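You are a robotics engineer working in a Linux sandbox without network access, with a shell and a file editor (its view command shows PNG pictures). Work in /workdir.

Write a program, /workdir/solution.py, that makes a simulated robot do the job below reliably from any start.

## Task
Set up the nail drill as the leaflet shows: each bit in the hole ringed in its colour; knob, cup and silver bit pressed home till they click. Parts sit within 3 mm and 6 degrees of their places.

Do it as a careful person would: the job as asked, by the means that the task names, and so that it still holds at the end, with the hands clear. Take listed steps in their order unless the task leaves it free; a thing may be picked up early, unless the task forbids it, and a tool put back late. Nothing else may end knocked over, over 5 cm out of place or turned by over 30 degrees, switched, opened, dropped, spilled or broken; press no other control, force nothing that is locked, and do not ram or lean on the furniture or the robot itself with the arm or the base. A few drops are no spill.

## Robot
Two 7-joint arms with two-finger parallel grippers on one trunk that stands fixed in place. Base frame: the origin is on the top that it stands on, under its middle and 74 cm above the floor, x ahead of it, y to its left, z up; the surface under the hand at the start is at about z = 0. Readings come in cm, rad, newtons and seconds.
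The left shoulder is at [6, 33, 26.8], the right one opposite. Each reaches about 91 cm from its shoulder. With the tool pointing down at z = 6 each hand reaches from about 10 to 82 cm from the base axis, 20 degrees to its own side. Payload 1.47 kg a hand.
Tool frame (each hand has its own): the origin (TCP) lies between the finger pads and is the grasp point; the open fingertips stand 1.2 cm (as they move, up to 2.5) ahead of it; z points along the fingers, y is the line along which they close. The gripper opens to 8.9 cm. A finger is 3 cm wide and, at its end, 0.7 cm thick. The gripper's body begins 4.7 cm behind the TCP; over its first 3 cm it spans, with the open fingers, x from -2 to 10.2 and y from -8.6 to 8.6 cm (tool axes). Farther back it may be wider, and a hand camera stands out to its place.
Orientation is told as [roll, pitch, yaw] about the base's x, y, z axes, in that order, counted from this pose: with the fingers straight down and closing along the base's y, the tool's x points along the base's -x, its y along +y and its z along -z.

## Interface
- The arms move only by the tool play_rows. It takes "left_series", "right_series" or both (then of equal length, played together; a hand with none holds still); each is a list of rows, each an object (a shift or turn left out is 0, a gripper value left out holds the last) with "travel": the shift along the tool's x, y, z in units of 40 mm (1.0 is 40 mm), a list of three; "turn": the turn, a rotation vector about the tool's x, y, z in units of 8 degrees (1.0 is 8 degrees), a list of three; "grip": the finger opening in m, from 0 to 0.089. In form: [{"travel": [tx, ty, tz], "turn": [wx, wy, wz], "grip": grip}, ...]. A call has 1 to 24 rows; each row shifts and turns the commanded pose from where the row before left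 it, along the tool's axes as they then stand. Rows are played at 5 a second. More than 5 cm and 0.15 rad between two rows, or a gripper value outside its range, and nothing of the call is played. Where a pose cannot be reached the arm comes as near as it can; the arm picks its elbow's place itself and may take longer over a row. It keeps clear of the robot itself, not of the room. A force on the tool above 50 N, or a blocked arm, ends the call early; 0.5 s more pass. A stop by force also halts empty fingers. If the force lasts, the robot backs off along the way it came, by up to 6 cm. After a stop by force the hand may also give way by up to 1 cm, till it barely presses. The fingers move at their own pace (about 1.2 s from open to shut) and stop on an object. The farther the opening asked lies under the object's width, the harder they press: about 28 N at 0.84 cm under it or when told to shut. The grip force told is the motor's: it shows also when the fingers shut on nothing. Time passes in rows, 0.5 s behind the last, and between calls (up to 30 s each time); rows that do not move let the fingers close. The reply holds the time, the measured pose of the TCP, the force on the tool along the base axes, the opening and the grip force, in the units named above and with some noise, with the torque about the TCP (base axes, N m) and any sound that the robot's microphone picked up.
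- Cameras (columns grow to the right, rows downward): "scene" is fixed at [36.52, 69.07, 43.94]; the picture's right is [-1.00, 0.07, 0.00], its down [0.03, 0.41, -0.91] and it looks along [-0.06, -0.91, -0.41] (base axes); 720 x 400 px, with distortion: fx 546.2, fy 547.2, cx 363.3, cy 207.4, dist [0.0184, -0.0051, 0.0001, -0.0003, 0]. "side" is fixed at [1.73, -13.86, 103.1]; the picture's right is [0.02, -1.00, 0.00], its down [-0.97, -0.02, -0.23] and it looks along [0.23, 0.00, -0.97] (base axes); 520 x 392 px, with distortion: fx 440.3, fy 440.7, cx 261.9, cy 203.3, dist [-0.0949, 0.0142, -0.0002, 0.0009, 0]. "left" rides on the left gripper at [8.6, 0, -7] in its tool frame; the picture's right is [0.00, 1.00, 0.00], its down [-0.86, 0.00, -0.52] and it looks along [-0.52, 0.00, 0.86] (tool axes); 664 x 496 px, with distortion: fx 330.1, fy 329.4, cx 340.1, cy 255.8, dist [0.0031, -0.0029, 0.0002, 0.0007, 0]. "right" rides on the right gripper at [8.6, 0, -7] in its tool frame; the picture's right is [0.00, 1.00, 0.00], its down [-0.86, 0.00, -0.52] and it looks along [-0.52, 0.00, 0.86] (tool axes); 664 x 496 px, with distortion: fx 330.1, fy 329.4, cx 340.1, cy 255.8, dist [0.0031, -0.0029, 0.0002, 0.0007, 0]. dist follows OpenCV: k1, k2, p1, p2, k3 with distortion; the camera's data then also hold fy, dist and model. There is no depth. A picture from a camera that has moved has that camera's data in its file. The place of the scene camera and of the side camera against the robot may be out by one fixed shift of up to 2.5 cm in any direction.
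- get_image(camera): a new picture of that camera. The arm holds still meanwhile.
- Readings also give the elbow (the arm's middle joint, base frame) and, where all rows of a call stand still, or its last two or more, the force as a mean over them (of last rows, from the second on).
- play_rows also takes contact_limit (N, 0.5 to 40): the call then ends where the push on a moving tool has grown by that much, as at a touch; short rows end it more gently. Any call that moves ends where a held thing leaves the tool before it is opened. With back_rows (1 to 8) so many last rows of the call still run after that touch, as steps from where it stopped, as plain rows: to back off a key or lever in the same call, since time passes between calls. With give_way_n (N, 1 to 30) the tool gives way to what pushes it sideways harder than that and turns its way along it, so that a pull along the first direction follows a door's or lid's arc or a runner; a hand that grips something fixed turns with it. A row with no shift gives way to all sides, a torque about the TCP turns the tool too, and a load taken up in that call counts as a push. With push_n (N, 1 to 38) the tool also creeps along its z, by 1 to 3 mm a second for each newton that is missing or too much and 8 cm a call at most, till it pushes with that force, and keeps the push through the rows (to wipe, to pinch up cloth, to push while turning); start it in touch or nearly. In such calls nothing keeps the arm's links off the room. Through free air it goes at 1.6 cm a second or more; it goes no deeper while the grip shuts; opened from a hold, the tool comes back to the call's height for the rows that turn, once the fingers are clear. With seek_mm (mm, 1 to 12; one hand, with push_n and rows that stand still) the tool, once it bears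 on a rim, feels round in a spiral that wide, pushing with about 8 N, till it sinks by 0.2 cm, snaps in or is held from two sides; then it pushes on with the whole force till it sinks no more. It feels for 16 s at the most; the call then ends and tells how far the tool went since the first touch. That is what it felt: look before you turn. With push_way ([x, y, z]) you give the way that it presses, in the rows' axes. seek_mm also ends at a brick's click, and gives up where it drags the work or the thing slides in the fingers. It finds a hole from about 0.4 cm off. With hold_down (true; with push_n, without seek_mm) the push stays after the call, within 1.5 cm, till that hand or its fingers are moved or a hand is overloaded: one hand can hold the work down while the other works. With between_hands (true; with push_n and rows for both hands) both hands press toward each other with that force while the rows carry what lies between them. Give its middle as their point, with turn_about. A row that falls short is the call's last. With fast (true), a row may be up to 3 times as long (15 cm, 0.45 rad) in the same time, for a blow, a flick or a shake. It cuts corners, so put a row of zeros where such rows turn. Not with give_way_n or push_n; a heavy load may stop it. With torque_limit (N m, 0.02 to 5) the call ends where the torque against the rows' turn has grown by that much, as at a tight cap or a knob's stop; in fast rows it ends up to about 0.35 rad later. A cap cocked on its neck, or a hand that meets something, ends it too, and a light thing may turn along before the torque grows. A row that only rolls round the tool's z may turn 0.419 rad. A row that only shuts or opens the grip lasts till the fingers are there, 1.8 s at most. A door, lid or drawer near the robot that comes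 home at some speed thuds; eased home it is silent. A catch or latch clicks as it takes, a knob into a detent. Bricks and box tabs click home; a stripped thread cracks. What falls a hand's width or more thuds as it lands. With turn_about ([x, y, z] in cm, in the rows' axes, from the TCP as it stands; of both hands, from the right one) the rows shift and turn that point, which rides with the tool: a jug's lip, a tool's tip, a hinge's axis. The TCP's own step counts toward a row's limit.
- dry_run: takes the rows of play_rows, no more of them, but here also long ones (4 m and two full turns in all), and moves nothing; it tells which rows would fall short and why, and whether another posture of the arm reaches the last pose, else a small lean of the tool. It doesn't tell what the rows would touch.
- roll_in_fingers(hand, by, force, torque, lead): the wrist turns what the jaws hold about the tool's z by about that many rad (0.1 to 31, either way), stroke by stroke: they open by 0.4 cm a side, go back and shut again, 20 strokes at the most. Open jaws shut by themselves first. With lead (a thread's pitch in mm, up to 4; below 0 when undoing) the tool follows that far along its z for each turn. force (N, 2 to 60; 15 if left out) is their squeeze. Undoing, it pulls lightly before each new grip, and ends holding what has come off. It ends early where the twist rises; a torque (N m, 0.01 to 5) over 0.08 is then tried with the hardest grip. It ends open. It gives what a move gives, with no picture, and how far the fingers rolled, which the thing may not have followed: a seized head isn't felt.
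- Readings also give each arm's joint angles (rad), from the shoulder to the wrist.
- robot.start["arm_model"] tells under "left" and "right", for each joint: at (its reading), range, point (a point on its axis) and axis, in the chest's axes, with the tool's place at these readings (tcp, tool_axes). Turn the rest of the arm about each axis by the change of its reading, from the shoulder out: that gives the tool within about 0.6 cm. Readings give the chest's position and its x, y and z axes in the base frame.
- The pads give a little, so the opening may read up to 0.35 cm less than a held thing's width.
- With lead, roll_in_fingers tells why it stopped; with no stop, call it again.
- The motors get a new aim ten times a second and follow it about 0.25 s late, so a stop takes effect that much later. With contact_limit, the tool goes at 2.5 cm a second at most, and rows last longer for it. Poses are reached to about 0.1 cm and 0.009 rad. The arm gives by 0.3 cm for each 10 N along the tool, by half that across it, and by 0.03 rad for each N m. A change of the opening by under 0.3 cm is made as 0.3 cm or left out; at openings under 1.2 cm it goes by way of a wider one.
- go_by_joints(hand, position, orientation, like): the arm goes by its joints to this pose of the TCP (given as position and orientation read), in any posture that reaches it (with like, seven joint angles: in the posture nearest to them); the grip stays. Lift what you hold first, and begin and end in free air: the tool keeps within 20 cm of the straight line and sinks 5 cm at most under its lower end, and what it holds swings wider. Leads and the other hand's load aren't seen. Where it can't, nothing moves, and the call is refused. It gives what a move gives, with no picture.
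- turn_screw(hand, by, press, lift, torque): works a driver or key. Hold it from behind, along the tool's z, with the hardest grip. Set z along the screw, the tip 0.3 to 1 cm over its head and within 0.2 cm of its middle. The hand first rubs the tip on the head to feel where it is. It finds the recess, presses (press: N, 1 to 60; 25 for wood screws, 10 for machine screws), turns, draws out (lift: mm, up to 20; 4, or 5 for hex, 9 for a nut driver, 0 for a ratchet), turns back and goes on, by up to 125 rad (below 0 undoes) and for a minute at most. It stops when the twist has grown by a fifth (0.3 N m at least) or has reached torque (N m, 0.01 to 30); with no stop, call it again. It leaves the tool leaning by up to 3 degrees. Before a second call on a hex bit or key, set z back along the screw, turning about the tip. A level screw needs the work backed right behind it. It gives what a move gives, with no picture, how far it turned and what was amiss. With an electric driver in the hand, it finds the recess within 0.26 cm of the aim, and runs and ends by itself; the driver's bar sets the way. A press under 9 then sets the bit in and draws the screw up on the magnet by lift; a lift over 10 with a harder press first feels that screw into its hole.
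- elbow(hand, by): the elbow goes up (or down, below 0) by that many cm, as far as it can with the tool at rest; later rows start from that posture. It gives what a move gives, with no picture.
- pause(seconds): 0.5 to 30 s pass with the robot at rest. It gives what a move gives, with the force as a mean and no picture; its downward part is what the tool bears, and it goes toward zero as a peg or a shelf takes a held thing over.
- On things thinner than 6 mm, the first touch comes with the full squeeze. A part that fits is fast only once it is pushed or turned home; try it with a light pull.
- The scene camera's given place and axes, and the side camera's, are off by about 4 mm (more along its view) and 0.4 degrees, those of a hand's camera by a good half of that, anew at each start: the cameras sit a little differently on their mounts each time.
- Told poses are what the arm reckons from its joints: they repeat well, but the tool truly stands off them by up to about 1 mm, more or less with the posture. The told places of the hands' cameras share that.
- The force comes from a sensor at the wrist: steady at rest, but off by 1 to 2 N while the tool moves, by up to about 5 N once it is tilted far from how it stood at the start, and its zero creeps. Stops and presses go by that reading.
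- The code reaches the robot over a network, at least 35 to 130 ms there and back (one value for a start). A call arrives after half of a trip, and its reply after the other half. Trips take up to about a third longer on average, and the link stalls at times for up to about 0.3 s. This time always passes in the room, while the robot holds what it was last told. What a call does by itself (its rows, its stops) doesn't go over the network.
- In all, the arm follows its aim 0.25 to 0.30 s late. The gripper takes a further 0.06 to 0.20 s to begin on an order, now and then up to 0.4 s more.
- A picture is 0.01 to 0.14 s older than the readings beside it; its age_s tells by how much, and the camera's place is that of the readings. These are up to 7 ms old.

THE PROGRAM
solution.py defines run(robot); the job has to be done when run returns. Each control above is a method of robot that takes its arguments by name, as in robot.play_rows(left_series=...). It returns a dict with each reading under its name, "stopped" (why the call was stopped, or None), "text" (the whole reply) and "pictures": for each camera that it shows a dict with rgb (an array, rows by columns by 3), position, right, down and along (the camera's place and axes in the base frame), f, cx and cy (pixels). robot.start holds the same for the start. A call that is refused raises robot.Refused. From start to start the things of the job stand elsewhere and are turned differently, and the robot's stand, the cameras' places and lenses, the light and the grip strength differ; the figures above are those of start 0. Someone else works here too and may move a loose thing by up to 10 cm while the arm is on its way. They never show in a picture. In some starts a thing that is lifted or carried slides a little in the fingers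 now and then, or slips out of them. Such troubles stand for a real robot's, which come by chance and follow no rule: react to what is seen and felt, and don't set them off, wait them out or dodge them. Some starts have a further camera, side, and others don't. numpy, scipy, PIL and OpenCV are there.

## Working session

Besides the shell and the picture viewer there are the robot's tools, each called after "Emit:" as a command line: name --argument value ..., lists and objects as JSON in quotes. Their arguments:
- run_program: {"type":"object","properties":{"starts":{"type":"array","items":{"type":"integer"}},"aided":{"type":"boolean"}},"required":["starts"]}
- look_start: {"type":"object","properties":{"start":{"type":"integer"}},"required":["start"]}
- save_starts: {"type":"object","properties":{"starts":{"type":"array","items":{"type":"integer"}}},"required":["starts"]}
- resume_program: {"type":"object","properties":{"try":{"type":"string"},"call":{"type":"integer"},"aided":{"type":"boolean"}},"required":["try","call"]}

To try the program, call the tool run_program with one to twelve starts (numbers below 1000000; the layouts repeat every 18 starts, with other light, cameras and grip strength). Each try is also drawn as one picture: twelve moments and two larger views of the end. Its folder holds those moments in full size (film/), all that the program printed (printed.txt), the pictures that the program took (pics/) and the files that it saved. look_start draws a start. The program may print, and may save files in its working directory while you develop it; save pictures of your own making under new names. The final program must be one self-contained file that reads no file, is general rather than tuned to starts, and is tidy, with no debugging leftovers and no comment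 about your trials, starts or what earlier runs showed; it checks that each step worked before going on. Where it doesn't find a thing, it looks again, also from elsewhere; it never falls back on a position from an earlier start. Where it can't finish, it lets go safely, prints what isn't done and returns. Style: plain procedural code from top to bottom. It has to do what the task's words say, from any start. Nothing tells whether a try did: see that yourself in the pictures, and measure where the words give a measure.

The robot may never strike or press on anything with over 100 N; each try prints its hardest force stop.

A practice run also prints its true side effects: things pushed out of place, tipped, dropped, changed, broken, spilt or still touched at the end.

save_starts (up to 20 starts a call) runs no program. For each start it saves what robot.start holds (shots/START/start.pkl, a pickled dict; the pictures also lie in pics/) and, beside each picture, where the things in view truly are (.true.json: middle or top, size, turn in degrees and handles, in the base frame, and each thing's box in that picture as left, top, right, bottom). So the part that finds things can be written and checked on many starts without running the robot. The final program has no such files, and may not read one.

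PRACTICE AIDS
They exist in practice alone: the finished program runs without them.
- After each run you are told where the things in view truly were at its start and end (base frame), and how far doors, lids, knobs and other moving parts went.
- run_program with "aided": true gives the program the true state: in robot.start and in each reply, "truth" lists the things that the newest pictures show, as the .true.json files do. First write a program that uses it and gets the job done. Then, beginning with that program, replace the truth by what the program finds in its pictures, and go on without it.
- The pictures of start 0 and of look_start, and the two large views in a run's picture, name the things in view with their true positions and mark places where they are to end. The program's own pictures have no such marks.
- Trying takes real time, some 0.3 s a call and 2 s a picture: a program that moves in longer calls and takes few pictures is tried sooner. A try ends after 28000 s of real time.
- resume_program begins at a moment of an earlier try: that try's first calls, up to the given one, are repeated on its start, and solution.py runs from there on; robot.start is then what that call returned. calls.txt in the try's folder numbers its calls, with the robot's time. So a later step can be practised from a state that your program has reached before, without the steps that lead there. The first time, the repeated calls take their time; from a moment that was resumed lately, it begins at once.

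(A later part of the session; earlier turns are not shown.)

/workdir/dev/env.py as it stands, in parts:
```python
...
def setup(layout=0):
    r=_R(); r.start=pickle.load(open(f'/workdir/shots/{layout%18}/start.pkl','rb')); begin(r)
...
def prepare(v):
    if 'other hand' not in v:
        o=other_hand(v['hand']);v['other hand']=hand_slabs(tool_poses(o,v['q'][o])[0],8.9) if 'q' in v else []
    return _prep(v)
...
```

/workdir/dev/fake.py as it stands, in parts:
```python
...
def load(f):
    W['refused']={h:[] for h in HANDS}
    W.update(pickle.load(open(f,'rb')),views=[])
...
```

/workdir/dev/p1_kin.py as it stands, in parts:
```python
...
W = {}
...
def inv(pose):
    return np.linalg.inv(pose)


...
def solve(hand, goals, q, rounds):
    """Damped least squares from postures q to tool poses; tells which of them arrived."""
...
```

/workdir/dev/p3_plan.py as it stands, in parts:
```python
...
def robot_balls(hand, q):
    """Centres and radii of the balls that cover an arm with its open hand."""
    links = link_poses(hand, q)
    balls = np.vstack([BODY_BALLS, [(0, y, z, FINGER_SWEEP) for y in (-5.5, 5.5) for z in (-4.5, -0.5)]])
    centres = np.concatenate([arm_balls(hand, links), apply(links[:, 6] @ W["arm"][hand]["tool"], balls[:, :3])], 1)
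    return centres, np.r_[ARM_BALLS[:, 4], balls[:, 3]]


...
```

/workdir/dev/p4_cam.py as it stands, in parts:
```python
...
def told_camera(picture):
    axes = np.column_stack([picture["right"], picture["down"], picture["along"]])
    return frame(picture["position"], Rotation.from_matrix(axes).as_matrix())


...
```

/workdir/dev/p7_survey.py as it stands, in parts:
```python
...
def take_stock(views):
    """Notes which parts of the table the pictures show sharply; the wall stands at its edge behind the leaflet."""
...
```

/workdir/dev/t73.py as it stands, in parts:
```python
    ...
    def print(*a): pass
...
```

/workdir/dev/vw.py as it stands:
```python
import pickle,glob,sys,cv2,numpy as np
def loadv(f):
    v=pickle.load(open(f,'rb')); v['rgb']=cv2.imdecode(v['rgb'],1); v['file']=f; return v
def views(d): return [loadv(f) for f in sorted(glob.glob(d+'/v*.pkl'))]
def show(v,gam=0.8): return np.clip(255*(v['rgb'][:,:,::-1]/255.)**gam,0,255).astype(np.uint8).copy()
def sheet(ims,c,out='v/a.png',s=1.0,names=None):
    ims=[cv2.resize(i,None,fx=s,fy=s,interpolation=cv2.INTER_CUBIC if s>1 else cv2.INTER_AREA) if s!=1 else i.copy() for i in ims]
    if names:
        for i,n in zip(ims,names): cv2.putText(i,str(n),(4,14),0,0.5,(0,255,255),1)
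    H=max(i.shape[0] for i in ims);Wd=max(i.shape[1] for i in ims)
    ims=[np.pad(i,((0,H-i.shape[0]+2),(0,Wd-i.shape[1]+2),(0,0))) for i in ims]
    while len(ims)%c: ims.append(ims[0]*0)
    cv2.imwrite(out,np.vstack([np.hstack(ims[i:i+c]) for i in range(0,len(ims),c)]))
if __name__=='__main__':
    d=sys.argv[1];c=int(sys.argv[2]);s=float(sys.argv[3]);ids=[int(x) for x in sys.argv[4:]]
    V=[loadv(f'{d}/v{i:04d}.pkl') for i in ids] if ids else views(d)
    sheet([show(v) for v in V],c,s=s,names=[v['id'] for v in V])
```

Emit:
run_program --starts '[120,0,13,2]' --aided true

```text
start 120: the program ran to its end; ended at 89 s after 57 calls; force stops 0; side effects: none; picture: runs/038_start120/film.png
truly, at the start (base frame, cm): bit block middle [30.8, 24.3, 1.7], turned 64.0 degrees; green bullet bit middle [26.5, 5.2, 3.0], turned -177.0 degrees; yellow barrel bit middle [16.9, 4.7, 2.8], turned -177.0 degrees; pink cone bit middle [32.9, 5.6, 2.8], turned -177.0 degrees; blue ball bit middle [20.5, -5.7, 0.4], turned 43.0 degrees; white flame bit middle [29.7, 5.4, 2.8], turned -177.0 degrees; red drum bit middle [14.3, -5.2, 0.6], turned 53.0 degrees; wire brush middle [36.0, 5.7, 3.7], turned -177.0 degrees; orange sanding sleeve middle [69.3, 10.1, 1.0], turned 86.0 degrees; orange sanding sleeve middle [67.2, -23.8, 1.0], turned 92.0 degrees; purple sanding sleeve middle [58.4, 19.3, 1.0], turned -110.0 degrees; purple sanding sleeve middle [49.1, -10.6, 1.0], turned 94.0 degrees; clear hood middle [40.9, -23.4, 2.8], turned -12.0 degrees; drill handpiece middle [85.0, 7.9, 1.8], turned 88.0 degrees; speed knob middle [47.6, 14.2, 0.9], turned 119.0 degrees; charging cup middle [77.7, 15.4, 1.8], turned 176.0 degrees
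truly, at the end (base frame, cm): bit block middle [30.8, 24.3, 1.7], turned 64.0 degrees; green bullet bit middle [26.5, 5.2, 3.0], turned -177.0 degrees; yellow barrel bit middle [16.9, 4.7, 2.8], turned -177.0 degrees; pink cone bit middle [32.9, 5.6, 2.8], turned -177.0 degrees; blue ball bit middle [20.5, -5.7, 0.4], turned 43.0 degrees; white flame bit middle [29.7, 5.4, 2.8], turned -177.0 degrees; red drum bit middle [14.3, -5.2, 0.6], turned 53.0 degrees; wire brush middle [36.0, 5.7, 3.7], turned -177.0 degrees; orange sanding sleeve middle [69.3, 10.1, 1.0], turned 86.0 degrees; orange sanding sleeve middle [67.2, -23.8, 1.0], turned 92.0 degrees; purple sanding sleeve middle [58.4, 19.3, 1.0], turned -110.0 degrees; purple sanding sleeve middle [49.1, -10.6, 1.0], turned 94.0 degrees; clear hood middle [40.9, -23.4, 2.8], turned -12.0 degrees; drill handpiece middle [85.0, 7.9, 1.8], turned 88.0 degrees; speed knob middle [47.6, 14.2, 0.9], turned 119.0 degrees; charging cup middle [77.7, 15.4, 1.8], turned 176.0 degrees

start 0: the program ran to its end; ended at 74 s after 41 calls; force stops 0; side effects: none; picture: runs/038_start0/film.png
truly, at the start (base frame, cm): bit block middle [19.1, 13.6, 1.7], turned -96.0 degrees; green bullet bit middle [36.4, 12.8, 3.0], turned 91.0 degrees; yellow barrel bit middle [36.2, 22.4, 2.8], turned 91.0 degrees; pink cone bit middle [36.5, 6.4, 2.8], turned 91.0 degrees; blue ball bit middle [6.2, -7.1, 0.4], turned 63.0 degrees; white flame bit middle [36.4, 9.6, 2.8], turned 91.0 degrees; red drum bit middle [62.1, 4.4, 0.6], turned -24.0 degrees; wire brush middle [36.5, 3.3, 3.7], turned 91.0 degrees; orange sanding sleeve middle [39.8, -20.1, 1.0], turned 155.0 degrees; orange sanding sleeve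 middle [19.6, -16.3, 1.0], turned 48.0 degrees; purple sanding sleeve middle [15.2, -20.1, 1.0], turned 161.0 degrees; purple sanding sleeve middle [22.6, -47.7, 1.0], turned 38.0 degrees; clear hood middle [46.0, 12.8, 2.8], turned -81.0 degrees; drill handpiece middle [38.2, -36.1, 1.8], turned -21.0 degrees; speed knob middle [17.9, -52.0, 0.9], turned 120.0 degrees; charging cup middle [14.1, -8.6, 1.8], turned -48.0 degrees
truly, at the end (base frame, cm): bit block middle [19.1, 13.6, 1.7], turned -96.0 degrees; green bullet bit middle [36.4, 12.8, 3.0], turned 91.0 degrees; yellow barrel bit middle [36.2, 22.4, 2.8], turned 91.0 degrees; pink cone bit middle [36.5, 6.4, 2.8], turned 91.0 degrees; blue ball bit middle [6.2, -7.1, 0.4], turned 63.0 degrees; white flame bit middle [36.4, 9.6, 2.8], turned 91.0 degrees; red drum bit middle [62.1, 4.4, 0.6], turned -24.0 degrees; wire brush middle [36.5, 3.3, 3.7], turned 91.0 degrees; orange sanding sleeve middle [39.8, -20.1, 1.0], turned 155.0 degrees; orange sanding sleeve middle [19.6, -16.3, 1.0], turned 48.0 degrees; purple sanding sleeve middle [15.2, -20.1, 1.0], turned 161.0 degrees; purple sanding sleeve middle [22.6, -47.7, 1.0], turned 38.0 degrees; clear hood middle [46.0, 12.8, 2.8], turned -81.0 degrees; drill handpiece middle [38.2, -36.1, 1.8], turned -21.0 degrees; speed knob middle [17.9, -52.0, 0.9], turned 120.0 degrees; charging cup middle [14.1, -8.6, 1.8], turned -48.0 degrees

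start 13: the program ran to its end; ended at 71 s after 40 calls; force stops 0; side effects: none; picture: runs/038_start13/film.png
truly, at the start (base frame, cm): bit block middle [8.6, 10.6, 1.7], turned 178.0 degrees; green bullet bit middle [29.5, 18.3, 3.0], turned 90.0 degrees; yellow barrel bit middle [29.5, 27.9, 2.8], turned 90.0 degrees; pink cone bit middle [29.5, 11.9, 2.8], turned 90.0 degrees; blue ball bit middle [14.1, 24.0, 0.4], turned 92.0 degrees; white flame bit middle [29.5, 15.1, 2.8], turned 90.0 degrees; red drum bit middle [7.2, 19.4, 0.6], turned 83.0 degrees; wire brush middle [29.5, 8.8, 3.7], turned 90.0 degrees; orange sanding sleeve middle [18.0, -35.6, 1.0], turned 23.0 degrees; orange sanding sleeve middle [44.6, -26.2, 1.0], turned 24.0 degrees; purple sanding sleeve middle [39.2, -21.8, 1.0], turned -113.0 degrees; purple sanding sleeve middle [29.4, -49.8, 1.0], turned -155.0 degrees; clear hood middle [47.0, 22.3, 2.8], turned -55.0 degrees; drill handpiece middle [29.2, -34.4, 1.8], turned -26.0 degrees; speed knob middle [44.1, -14.6, 0.9], turned -50.0 degrees; charging cup middle [11.1, -18.5, 1.8], turned 19.0 degrees
truly, at the end (base frame, cm): bit block middle [8.6, 10.6, 1.7], turned 178.0 degrees; green bullet bit middle [29.5, 18.3, 3.0], turned 90.0 degrees; yellow barrel bit middle [29.5, 27.9, 2.8], turned 90.0 degrees; pink cone bit middle [29.5, 11.9, 2.8], turned 90.0 degrees; blue ball bit middle [14.1, 24.0, 0.4], turned 92.0 degrees; white flame bit middle [29.5, 15.1, 2.8], turned 90.0 degrees; red drum bit middle [7.2, 19.4, 0.6], turned 83.0 degrees; wire brush middle [29.5, 8.8, 3.7], turned 90.0 degrees; orange sanding sleeve middle [18.0, -35.6, 1.0], turned 23.0 degrees; orange sanding sleeve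 middle [44.6, -26.2, 1.0], turned 24.0 degrees; purple sanding sleeve middle [39.2, -21.8, 1.0], turned -113.0 degrees; purple sanding sleeve middle [29.4, -49.8, 1.0], turned -155.0 degrees; clear hood middle [47.0, 22.3, 2.8], turned -55.0 degrees; drill handpiece middle [29.2, -34.4, 1.8], turned -26.0 degrees; speed knob middle [44.1, -14.6, 0.9], turned -50.0 degrees; charging cup middle [11.1, -18.5, 1.8], turned 19.0 degrees

start 2: the program ran to its end; ended at 69 s after 38 calls; force stops 0; side effects: none; picture: runs/038_start2/film.png
truly, at the start (base frame, cm): bit block middle [13.7, 63.5, 1.7], turned 97.0 degrees; green bullet bit middle [33.2, 51.6, 3.0], turned 87.0 degrees; yellow barrel bit middle [33.7, 61.2, 2.8], turned 87.0 degrees; pink cone bit middle [32.8, 45.2, 2.8], turned 87.0 degrees; blue ball bit middle [14.7, 39.8, 0.4], turned 3.0 degrees; white flame bit middle [33.0, 48.4, 2.8], turned 87.0 degrees; red drum bit middle [20.6, 58.3, 0.6], turned -49.0 degrees; wire brush middle [32.6, 42.1, 3.7], turned 87.0 degrees; orange sanding sleeve middle [25.8, 5.6, 1.0], turned -92.0 degrees; purple sanding sleeve middle [45.1, 19.9, 1.0], turned 99.0 degrees; clear hood middle [42.7, 58.6, 2.8], turned 74.0 degrees; drill handpiece middle [41.8, -0.9, 1.8], turned 8.0 degrees; speed knob middle [49.6, 20.2, 0.9], turned 28.0 degrees; charging cup middle [18.7, 27.5, 1.8], turned 26.0 degrees; silver carbide bit middle [33.4, 54.8, 2.7], turned 87.0 degrees; handpiece rest middle [41.6, 0.5, 0.7], turned -82.0 degrees
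truly, at the end (base frame, cm): bit block middle [13.7, 63.5, 1.7], turned 97.0 degrees; green bullet bit middle [33.2, 51.6, 3.0], turned 87.0 degrees; yellow barrel bit middle [33.7, 61.2, 2.8], turned 87.0 degrees; pink cone bit middle [32.8, 45.2, 2.8], turned 87.0 degrees; blue ball bit middle [14.7, 39.8, 0.4], turned 3.0 degrees; white flame bit middle [33.0, 48.4, 2.8], turned 87.0 degrees; red drum bit middle [20.6, 58.3, 0.6], turned -49.0 degrees; wire brush middle [32.6, 42.1, 3.7], turned 87.0 degrees; orange sanding sleeve middle [25.8, 5.6, 1.0], turned -92.0 degrees; purple sanding sleeve middle [45.1, 19.9, 1.0], turned 99.0 degrees; clear hood middle [42.7, 58.6, 2.8], turned 74.0 degrees; drill handpiece middle [41.8, -0.9, 1.8], turned 8.0 degrees; speed knob middle [49.6, 20.2, 0.9], turned 28.0 degrees; charging cup middle [18.7, 27.5, 1.8], turned 26.0 degrees; silver carbide bit middle [33.4, 54.8, 2.7], turned 87.0 degrees
```

```bash
cd /workdir; cp bak/final1.py solution.py; python - <<'E'
import cv2,glob,numpy as np,json
ims=[]
for r in ('120','0','13','2'):
    fs=sorted(glob.glob(f'runs/038_start{r}/pics/*.png'))[-(5 if r=='120' else 4):]
    for f in fs:
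        j=json.load(open(f[:-4]+'.json'))
        im=cv2.resize(cv2.imread(f),(384,288)); cv2.putText(im,f[9:],(4,14),0,0.5,(0,0,255),1); ims.append(im); print(f,j['position'],j['along'])
    if r!='120': ims.append(0*im)
cv2.imwrite('v/a.png',np.vstack([np.hstack(ims[i:i+5]) for i in range(0,20,5)]))
E
```

```text
runs/038_start120/pics/037_right.png [50.11, -5.12, 54.81] [-0.7179, 0.6911, 0.0842]
runs/038_start120/pics/044_right.png [20.03, -15.23, 54.84] [-0.1497, 0.985, 0.0856]
runs/038_start120/pics/046_right.png [49.91, -0.11, 49.85] [-0.0868, 0.9646, 0.2492]
runs/038_start120/pics/059_left.png [50.39, 29.87, 60.04] [-0.9801, 0.1794, -0.0857]
runs/038_start120/pics/070_left.png [55.44, 35.97, 59.98] [-0.9952, 0.0503, -0.0842]
runs/038_start0/pics/040_right.png [29.81, -20.36, 50.19] [0.9814, 0.127, 0.1444]
runs/038_start0/pics/043_right.png [29.74, -35.27, 50.16] [0.9112, -0.384, 0.1495]
runs/038_start0/pics/049_left.png [29.55, 34.8, 50.1] [0.9114, 0.387, 0.14]
runs/038_start0/pics/052_left.png [34.58, 10.1, 50.01] [0.9585, -0.2296, 0.1688]
runs/038_start13/pics/038_right.png [29.92, -20.05, 49.77] [0.9805, 0.1294, 0.1479]
runs/038_start13/pics/041_right.png [29.85, -35.1, 49.9] [0.9122, -0.3829, 0.1457]
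runs/038_start13/pics/047_left.png [30.31, 35.43, 50.17] [0.9395, 0.2986, 0.1675]
runs/038_start13/pics/050_left.png [35.46, 10.27, 50.17] [0.9573, -0.2344, 0.169]
runs/038_start2/pics/035_right.png [30.38, -19.82, 49.81] [0.9813, 0.1199, 0.1507]
runs/038_start2/pics/038_right.png [30.35, -35.04, 49.94] [0.9082, -0.3914, 0.1478]
runs/038_start2/pics/044_left.png [30.68, 35.27, 50.01] [0.9366, 0.3059, 0.1714]
runs/038_start2/pics/047_left.png [35.74, 10.04, 50.05] [0.9576, -0.2321, 0.171]
```

View /workdir/v/a.png

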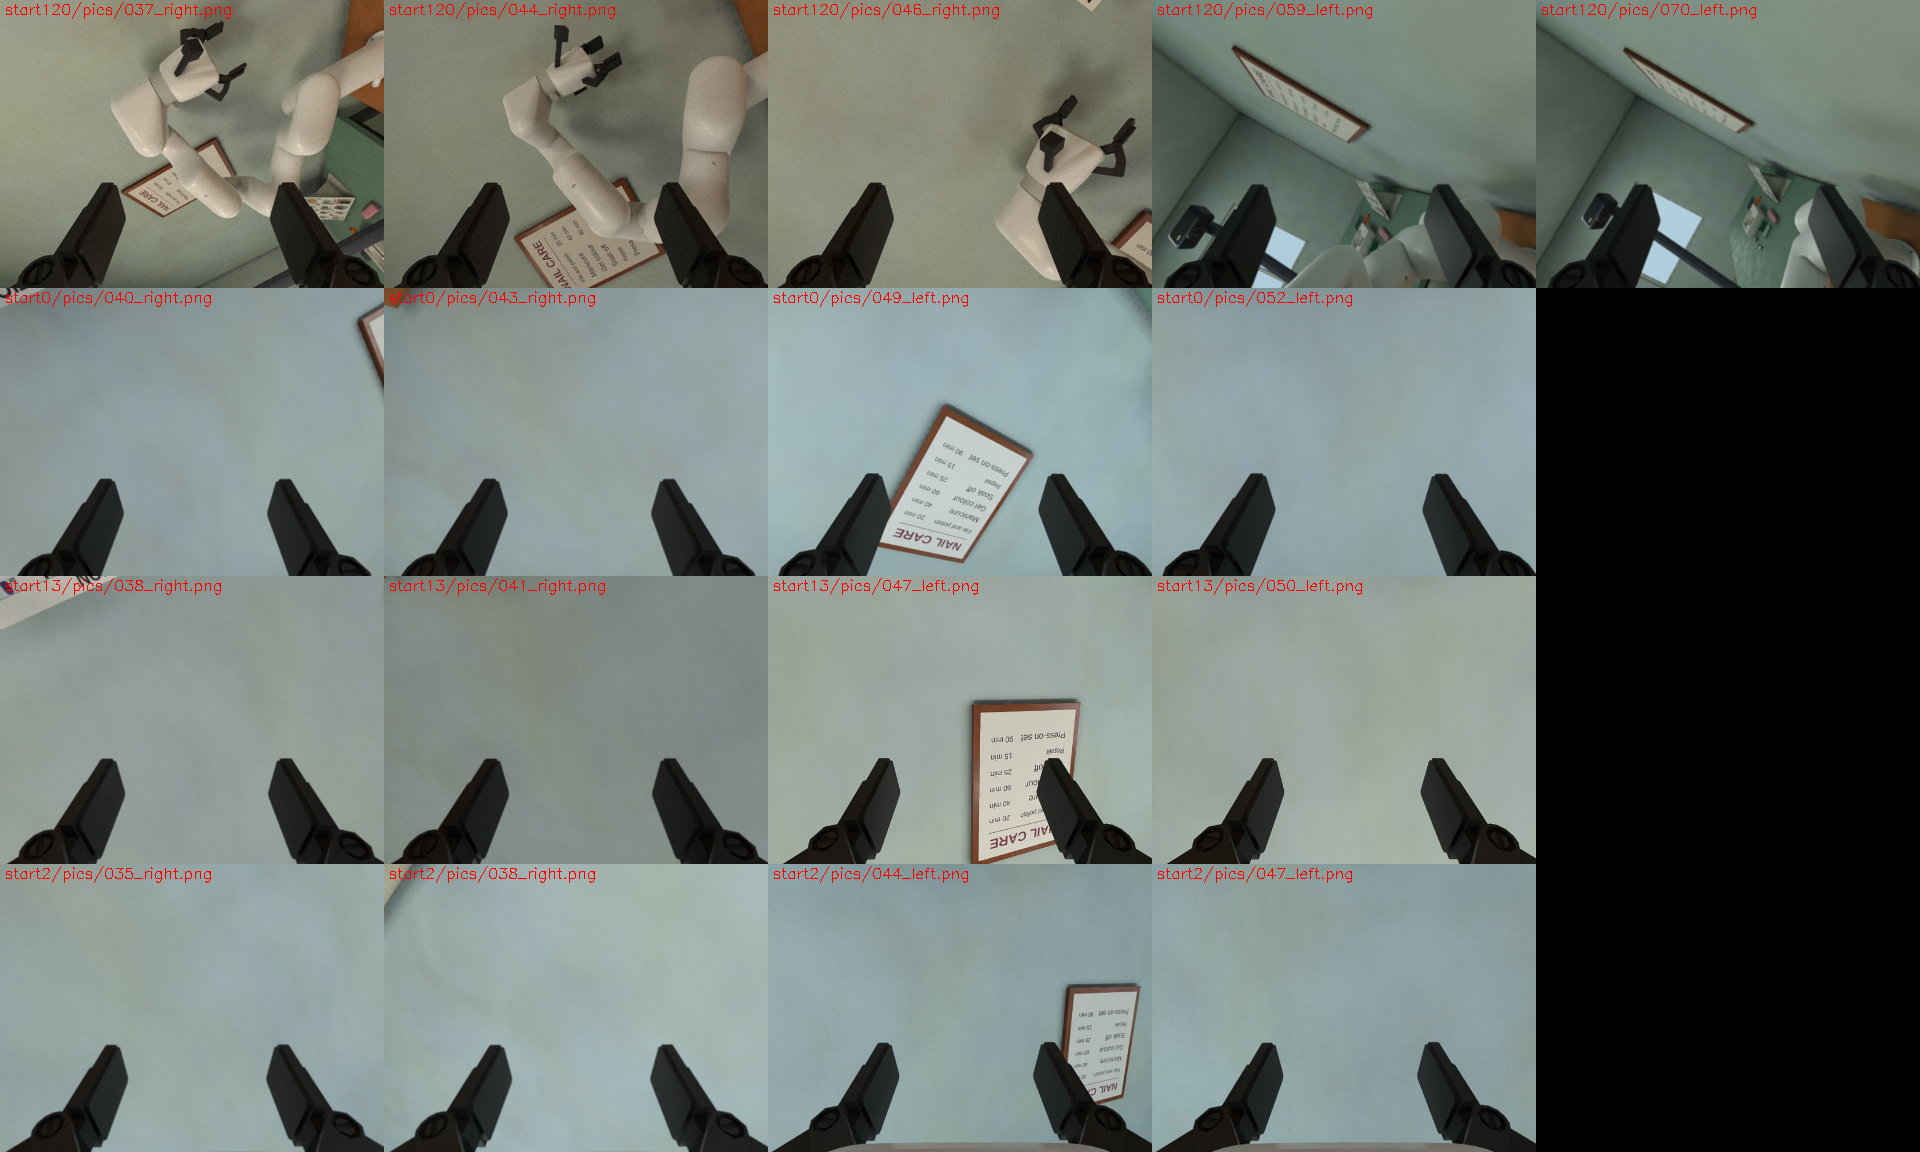

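```bash
cd /workdir; python - <<'E'
import cv2,numpy as np
ims=[]
for f in ('037_right','044_right','059_left','070_left'):
    im=cv2.imread(f'runs/038_start120/pics/{f}.png'); im=(255*(im/255.)**0.7).astype(np.uint8)
    im=cv2.resize(im,None,fx=1.4,fy=1.4,interpolation=cv2.INTER_CUBIC)
    for x in range(0,664,50): cv2.putText(im,str(x),(int(x*1.4),10),0,0.35,(0,0,255),1); cv2.line(im,(int(x*1.4),0),(int(x*1.4),6),(0,0,255))
    ims.append(im)
cv2.imwrite('v/a.png',np.vstack([np.hstack(ims[:2]),np.hstack(ims[2:])]))
print(ims[0].shape)
E
```

```text
(694, 930, 3)
```

View /workdir/v/a.png

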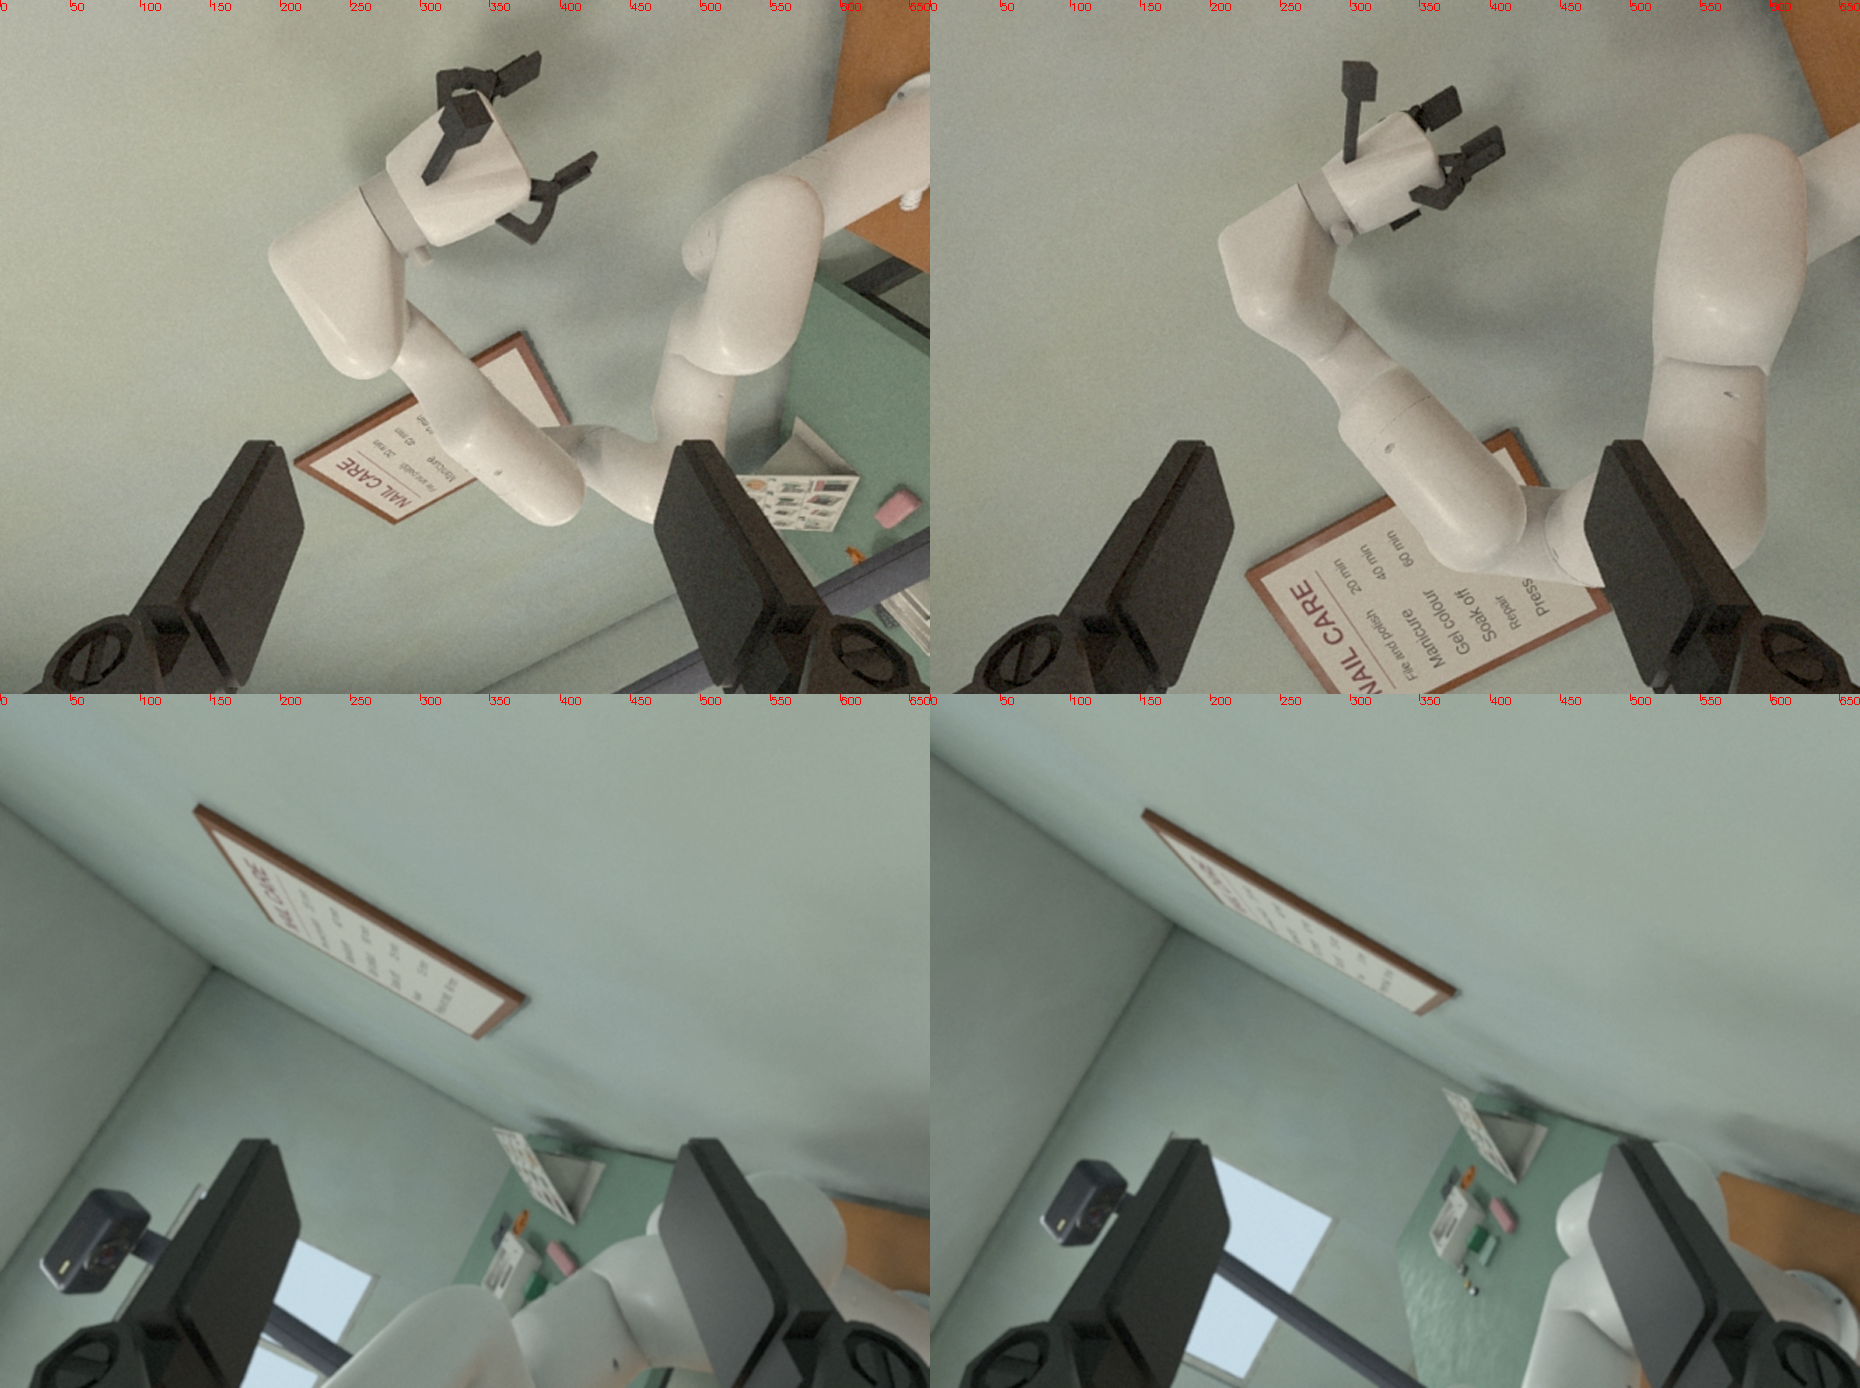

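```bash
cd /workdir; cat > dev/t101.py <<'E'
import json,numpy as np
def ray(f,u):
    j=json.load(open(f'runs/038_start120/pics/{f}.json'))
    u=np.array(u)/1.4
    d=np.array(j['along'])+np.array(j['right'])*(u[0]-j['cx'])/j['f']+np.array(j['down'])*(u[1]-j['cy'])/j['fy']
    return np.array(j['position']),d/np.linalg.norm(d)
def tri(*rs):
    A=sum(np.eye(3)-np.outer(d,d) for p,d in rs); b=sum((np.eye(3)-np.outer(d,d))@p for p,d in rs)
    x=np.linalg.solve(A,b); return x.round(1),[round(np.linalg.norm(np.cross(x-p,d)),2) for p,d in rs]
print('top near',tri(ray('037_right',(295,463)),ray('044_right',(1245-930,575)),ray('059_left',(194,811-694)),ray('070_left',(1142-930,815-694))))
print('bot near',tri(ray('037_right',(521,335)),ray('044_right',(1510-930,430)),ray('059_left',(521,1002-694)),ray('070_left',(1452-930,995-694))))
print('top far',tri(ray('037_right',(394,524)),ray('059_left',(268,921-694)),ray('070_left',(1222-930,904-694))))
print('top near, wall side',tri(ray('037_right',(294,459)),ray('059_left',(199,804-694)),ray('070_left',(1146-930,808-694))))
print('table corner', )
for f,u in (('037_right',(819,228)),('037_right',(845,2)),('044_right',(1780-930,2))):
    p,d=ray(f,u); print((p-d*p[2]/d[2]).round(1))
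E
python dev/t101.py
```

```text
top near (array([-6.6, 49. , 99. ]), [np.float64(0.3), np.float64(0.22), np.float64(0.28), np.float64(0.23)])
bot near (array([-6.5, 49. , 52.9]), [np.float64(0.06), np.float64(0.3), np.float64(0.18), np.float64(0.16)])
top far (array([-39.5,  48.4,  98.7]), [np.float64(0.28), np.float64(0.47), np.float64(0.19)])
top near, wall side (array([-6.5, 49.9, 99. ]), [np.float64(0.26), np.float64(0.14), np.float64(0.12)])
table corner
[-16.6  46.    0. ]
[17.3 47.9  0. ]
[25.9 46.4  0. ]
```

```bash
cd /workdir; cat > dev/t102.py <<'E'
exec(open('/workdir/dev/env.py').read())
for d in sorted(glob.glob('runs/036_start*')):
    w=pickle.load(open(sorted(glob.glob(d+'/c*.pkl'))[0],'rb')); s=w['walls'][0]; print(d,-s[3]-20, w['park'])
    w=pickle.load(open(sorted(glob.glob(d+'/c*.pkl'))[-1],'rb')); s=w['walls'][0]; print(d,-s[3]-20)
setup(12)
w=pickle.load(open('runs/036_start120/c0135.pkl','rb'))
W['at']={k:w['at'][k] for k in ('base','leaflet')}
def picview(f):
    j=json.load(open(f[:-4]+'.json')); hand=f[:-4].split('_')[-1]; cam=told_camera(j); tool=cam@inv(W['told mount'][hand])
    return prepare(dict(hand=hand,rgb=cv2.imread(f)[:,:,::-1].copy(),tool=tool,camera=tool@w['mount'][hand],focal=np.array([j['f'],j['fy']]),centre=np.array([j['cx'],j['cy']]),dist=j['dist'],width=8.87))
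fs=[f for f in sorted(glob.glob('runs/034_start120/pics/*.png')) if 16<int(f.split('/')[-1][:3])<60]
for f in fs:
    v=picview(f); take_stock([v]); print(f,v['camera'][:3,3].round(0),-W['walls'][0][3]-20)
c,r=robot_balls('left',w['park']['left']); print('park max y',(c[0,:,1]+r).max(), c[0,(c[0,:,1]+r).argmax()])
c,r=robot_balls('left',W['q']['left']); print('start max y',(c[0,:,1]+r).max(), c[0,(c[0,:,1]+r).argmax()], W['q'],W['tool']['left'][:3,3])
E
python dev/t102.py; grep -n "def likeness" -A28 dev/p6_find.py; grep -n "def shades" -A22 dev/p6_find.py; grep -n "COLOURS = " -A22 dev/p6_find.py
```

```text
runs/036_start120 46.0 {'left': array([-0.852, -0.831,  0.372,  2.079,  0.284,  1.848, -1.299]), 'right': array([-0.789, -0.805, -0.019,  2.255, -0.009,  1.686, -0.803])}
runs/036_start120 46.0
runs/036_start138 46.0 {'left': array([-0.85 , -0.827,  0.375,  2.077,  0.281,  1.847, -1.299]), 'right': array([-0.785, -0.801, -0.019,  2.255, -0.01 ,  1.688, -0.798])}
runs/036_start138 46.0
runs/036_start156 46.0 {'left': array([-0.848, -0.829,  0.372,  2.079,  0.284,  1.848, -1.3  ]), 'right': array([-0.787, -0.808, -0.023,  2.258, -0.007,  1.684, -0.801])}
runs/036_start156 46.0
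41:def likeness(view, colour):
42-    """How much each pixel looks like a colour, from 0 to 1."""
43-    if colour not in view:
44-        bright, red, blue = np.moveaxis(shades(view), 2, 0)
45-        if colour == "table":
46-            sheen = np.clip((blue - red) / 0.62, 0, 1)
47-            off = ((red + 0.28 * sheen) / 0.04) ** 2 + ((blue - 0.34 * sheen) / 0.05) ** 2
48-            off += ((bright - 0.4 * sheen) / np.where(bright < 0, np.float32(0.45), np.float32(0.2))) ** 2
49-            view["off table"] = off + 5 * sheen ** 2
50-            view[colour] = 1 / (1 + (off / 16) ** 2)
51-        elif colour == "ring":
52-            view[colour] = np.max([likeness(view, one) for one in RINGS], 0)
53-        else:
54-            likeness(view, "table")
55-            mean, spread = np.split(np.float32(COLOURS[colour]), 2)
56-            bright = np.clip(mean[0], bright, bright + view.get("shadow", 0))
57-            off = sum(((plane - m) / s) ** 2 for plane, m, s in zip((bright, red, blue), mean, spread))
58-            view[colour] = 1 / (1 + (off / 8) ** 2) / (1 + np.exp(np.clip((off - view["off table"]) / 3, -20, 20)))
59-        if colour == "clear" and "hood" in W["last seen"]:
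60-            view[colour] = np.maximum(view[colour], veiled(bright, red, blue))
61-    return view[colour]
62-
63-
64-def veiled(bright, red, blue):
65-    """Where the table shows a little greyer than round about, as it does through one wall of an overturned hood."""
66-    grey = cv2.GaussianBlur(blue - red, (0, 0), 1.5)
67-    step = grey - cv2.morphologyEx(grey, cv2.MORPH_OPEN, np.ones((111, 111), np.uint8))
68-    off = ((bright - 0.1) / 0.25) ** 2 + ((red + blue - 0.12) / 0.12) ** 2
69-    return np.clip((step - 0.08) / 0.15, 0, 1) / (1 + off ** 2)
25:def shades(view):
26-    """The picture as brightness and two tints, counted from the table's colour."""
27-    if "shades" not in view:
28-        logs = np.log(cv2.GaussianBlur(view["rgb"].astype(np.float32), (0, 0), 0.7) + 3)
29-        few = logs[::4, ::4].reshape(-1, 3)
30-        red, blue = few[:, 0] - few[:, 1], few[:, 1] - few[:, 2]
31-        table = few[(red > 0.25) & (red < 0.8) & (blue > 0.3) & (blue < 0.9) & (few[:, 0] > 3.8)]
32-        if len(table) > 0.04 * len(few):
33-            depth = table[:, 0] - table[:, 2]
34-            low, high = np.percentile(depth, (40, 90))
35-            W["table colour"][view["hand"]] = np.median(table[(depth >= low) & (depth <= high)], 0)
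36-        logs -= W["table colour"].get(view["hand"], np.log(np.float32([126, 80, 46])))
37-        view["shades"] = np.dstack([logs.mean(2), logs[..., 0] - logs[..., 1], logs[..., 2] - logs[..., 1]])
38-    return view["shades"]
39-
40-
41-def likeness(view, colour):
42-    """How much each pixel looks like a colour, from 0 to 1."""
43-    if colour not in view:
44-        bright, red, blue = np.moveaxis(shades(view), 2, 0)
45-        if colour == "table":
46-            sheen = np.clip((blue - red) / 0.62, 0, 1)
47-            off = ((red + 0.28 * sheen) / 0.04) ** 2 + ((blue - 0.34 * sheen) / 0.05) ** 2
6:COLOURS = {
7-    "white": (0.65, -0.43, 0.44, 0.22, 0.07, 0.08), "shade": (0.25, -0.33, 0.37, 0.35, 0.11, 0.11),
8-    "dark": (-0.65, -0.4, 0.48, 0.33, 0.17, 0.12), "hole": (-1.0, -0.35, 0.45, 0.5, 0.25, 0.25),
9-    "grey": (-0.1, -0.44, 0.5, 0.3, 0.08, 0.07), "clear": (0.15, -0.36, 0.46, 0.16, 0.08, 0.06),
10-    "steel": (0.2, -0.35, 0.4, 0.35, 0.11, 0.12), "rose": (0.2, -0.13, 0.41, 0.35, 0.08, 0.08),
11-    "wood": (0.22, -0.25, 0.13, 0.25, 0.05, 0.07), "brass": (0.0, -0.22, -0.42, 0.3, 0.08, 0.17),
12-    "blue": (-0.1, -0.78, 1.0, 0.35, 0.2, 0.17), "green": (-0.3, -1.15, 0.02, 0.35, 0.25, 0.12),
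13-    "red": (-0.25, 0.55, 0.37, 0.35, 0.17, 0.13), "purple": (-0.1, -0.05, 1.05, 0.35, 0.12, 0.2),
14-    "yellow": (0.2, -0.3, -0.6, 0.3, 0.08, 0.22), "pink": (0.15, 0.04, 0.57, 0.35, 0.11, 0.1),
15-    "orange": (-0.1, 0.15, -0.16, 0.33, 0.06, 0.08), "knurl": (-1.0, -0.15, 0.3, 0.35, 0.2, 0.2),
16-    "slate": (-0.3, -0.46, 0.51, 0.33, 0.08, 0.07), "magenta": (-0.05, 0.22, 0.64, 0.33, 0.13, 0.1),
17-    "print": (0.45, -0.4, 0.38, 0.4, 0.07, 0.08), "rust": (-0.65, 0.28, -0.35, 0.3, 0.06, 0.1),
18-    "plank": (0.0, -0.17, 0.08, 0.25, 0.05, 0.06), "umber": (-0.7, -0.13, -0.08, 0.25, 0.05, 0.08),
19-    "hollow": (-2.1, 0.45, 0.7, 0.4, 0.45, 0.9)}
20-# The other colours that a face can show, as the light falls.
21-OTHER_LOOKS = {"orange": ["rust"], "plank": ["umber"], "knurl": ["dark"], "hollow": ["orange", "rust", "purple"]}
22-RINGS = ["green", "yellow", "pink", "blue", "white", "red"]
23-
24-
25-def shades(view):
26-    """The picture as brightness and two tints, counted from the table's colour."""
27-    if "shades" not in view:
28-        logs = np.log(cv2.GaussianBlur(view["rgb"].astype(np.float32), (0, 0), 0.7) + 3)Traceback (most recent call last):
  File "/workdir/dev/t102.py", line 13, in <module>
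    v=picview(f); take_stock([v]); print(f,v['camera'][:3,3].round(0),-W['walls'][0][3]-20)
                  ~~~~~~~~~~^^^^^
  File "/workdir/dev/p7_survey.py", line 47, in take_stock
    shown = sample(open_pixels(view), pixels) > 0.99
                   ~~~~~~~~~~~^^^^^^
  File "/workdir/dev/p6_find.py", line 87, in open_pixels
    own, other = (arm_balls(hand, link_poses(hand, view["q"][hand]))[0]
    ^^^^^^^^^^
  File "/workdir/dev/p6_find.py", line 87, in <genexpr>
    own, other = (arm_balls(hand, link_poses(hand, view["q"][hand]))[0]
                                                   ~~~~^^^^^
KeyError: 'q'
```

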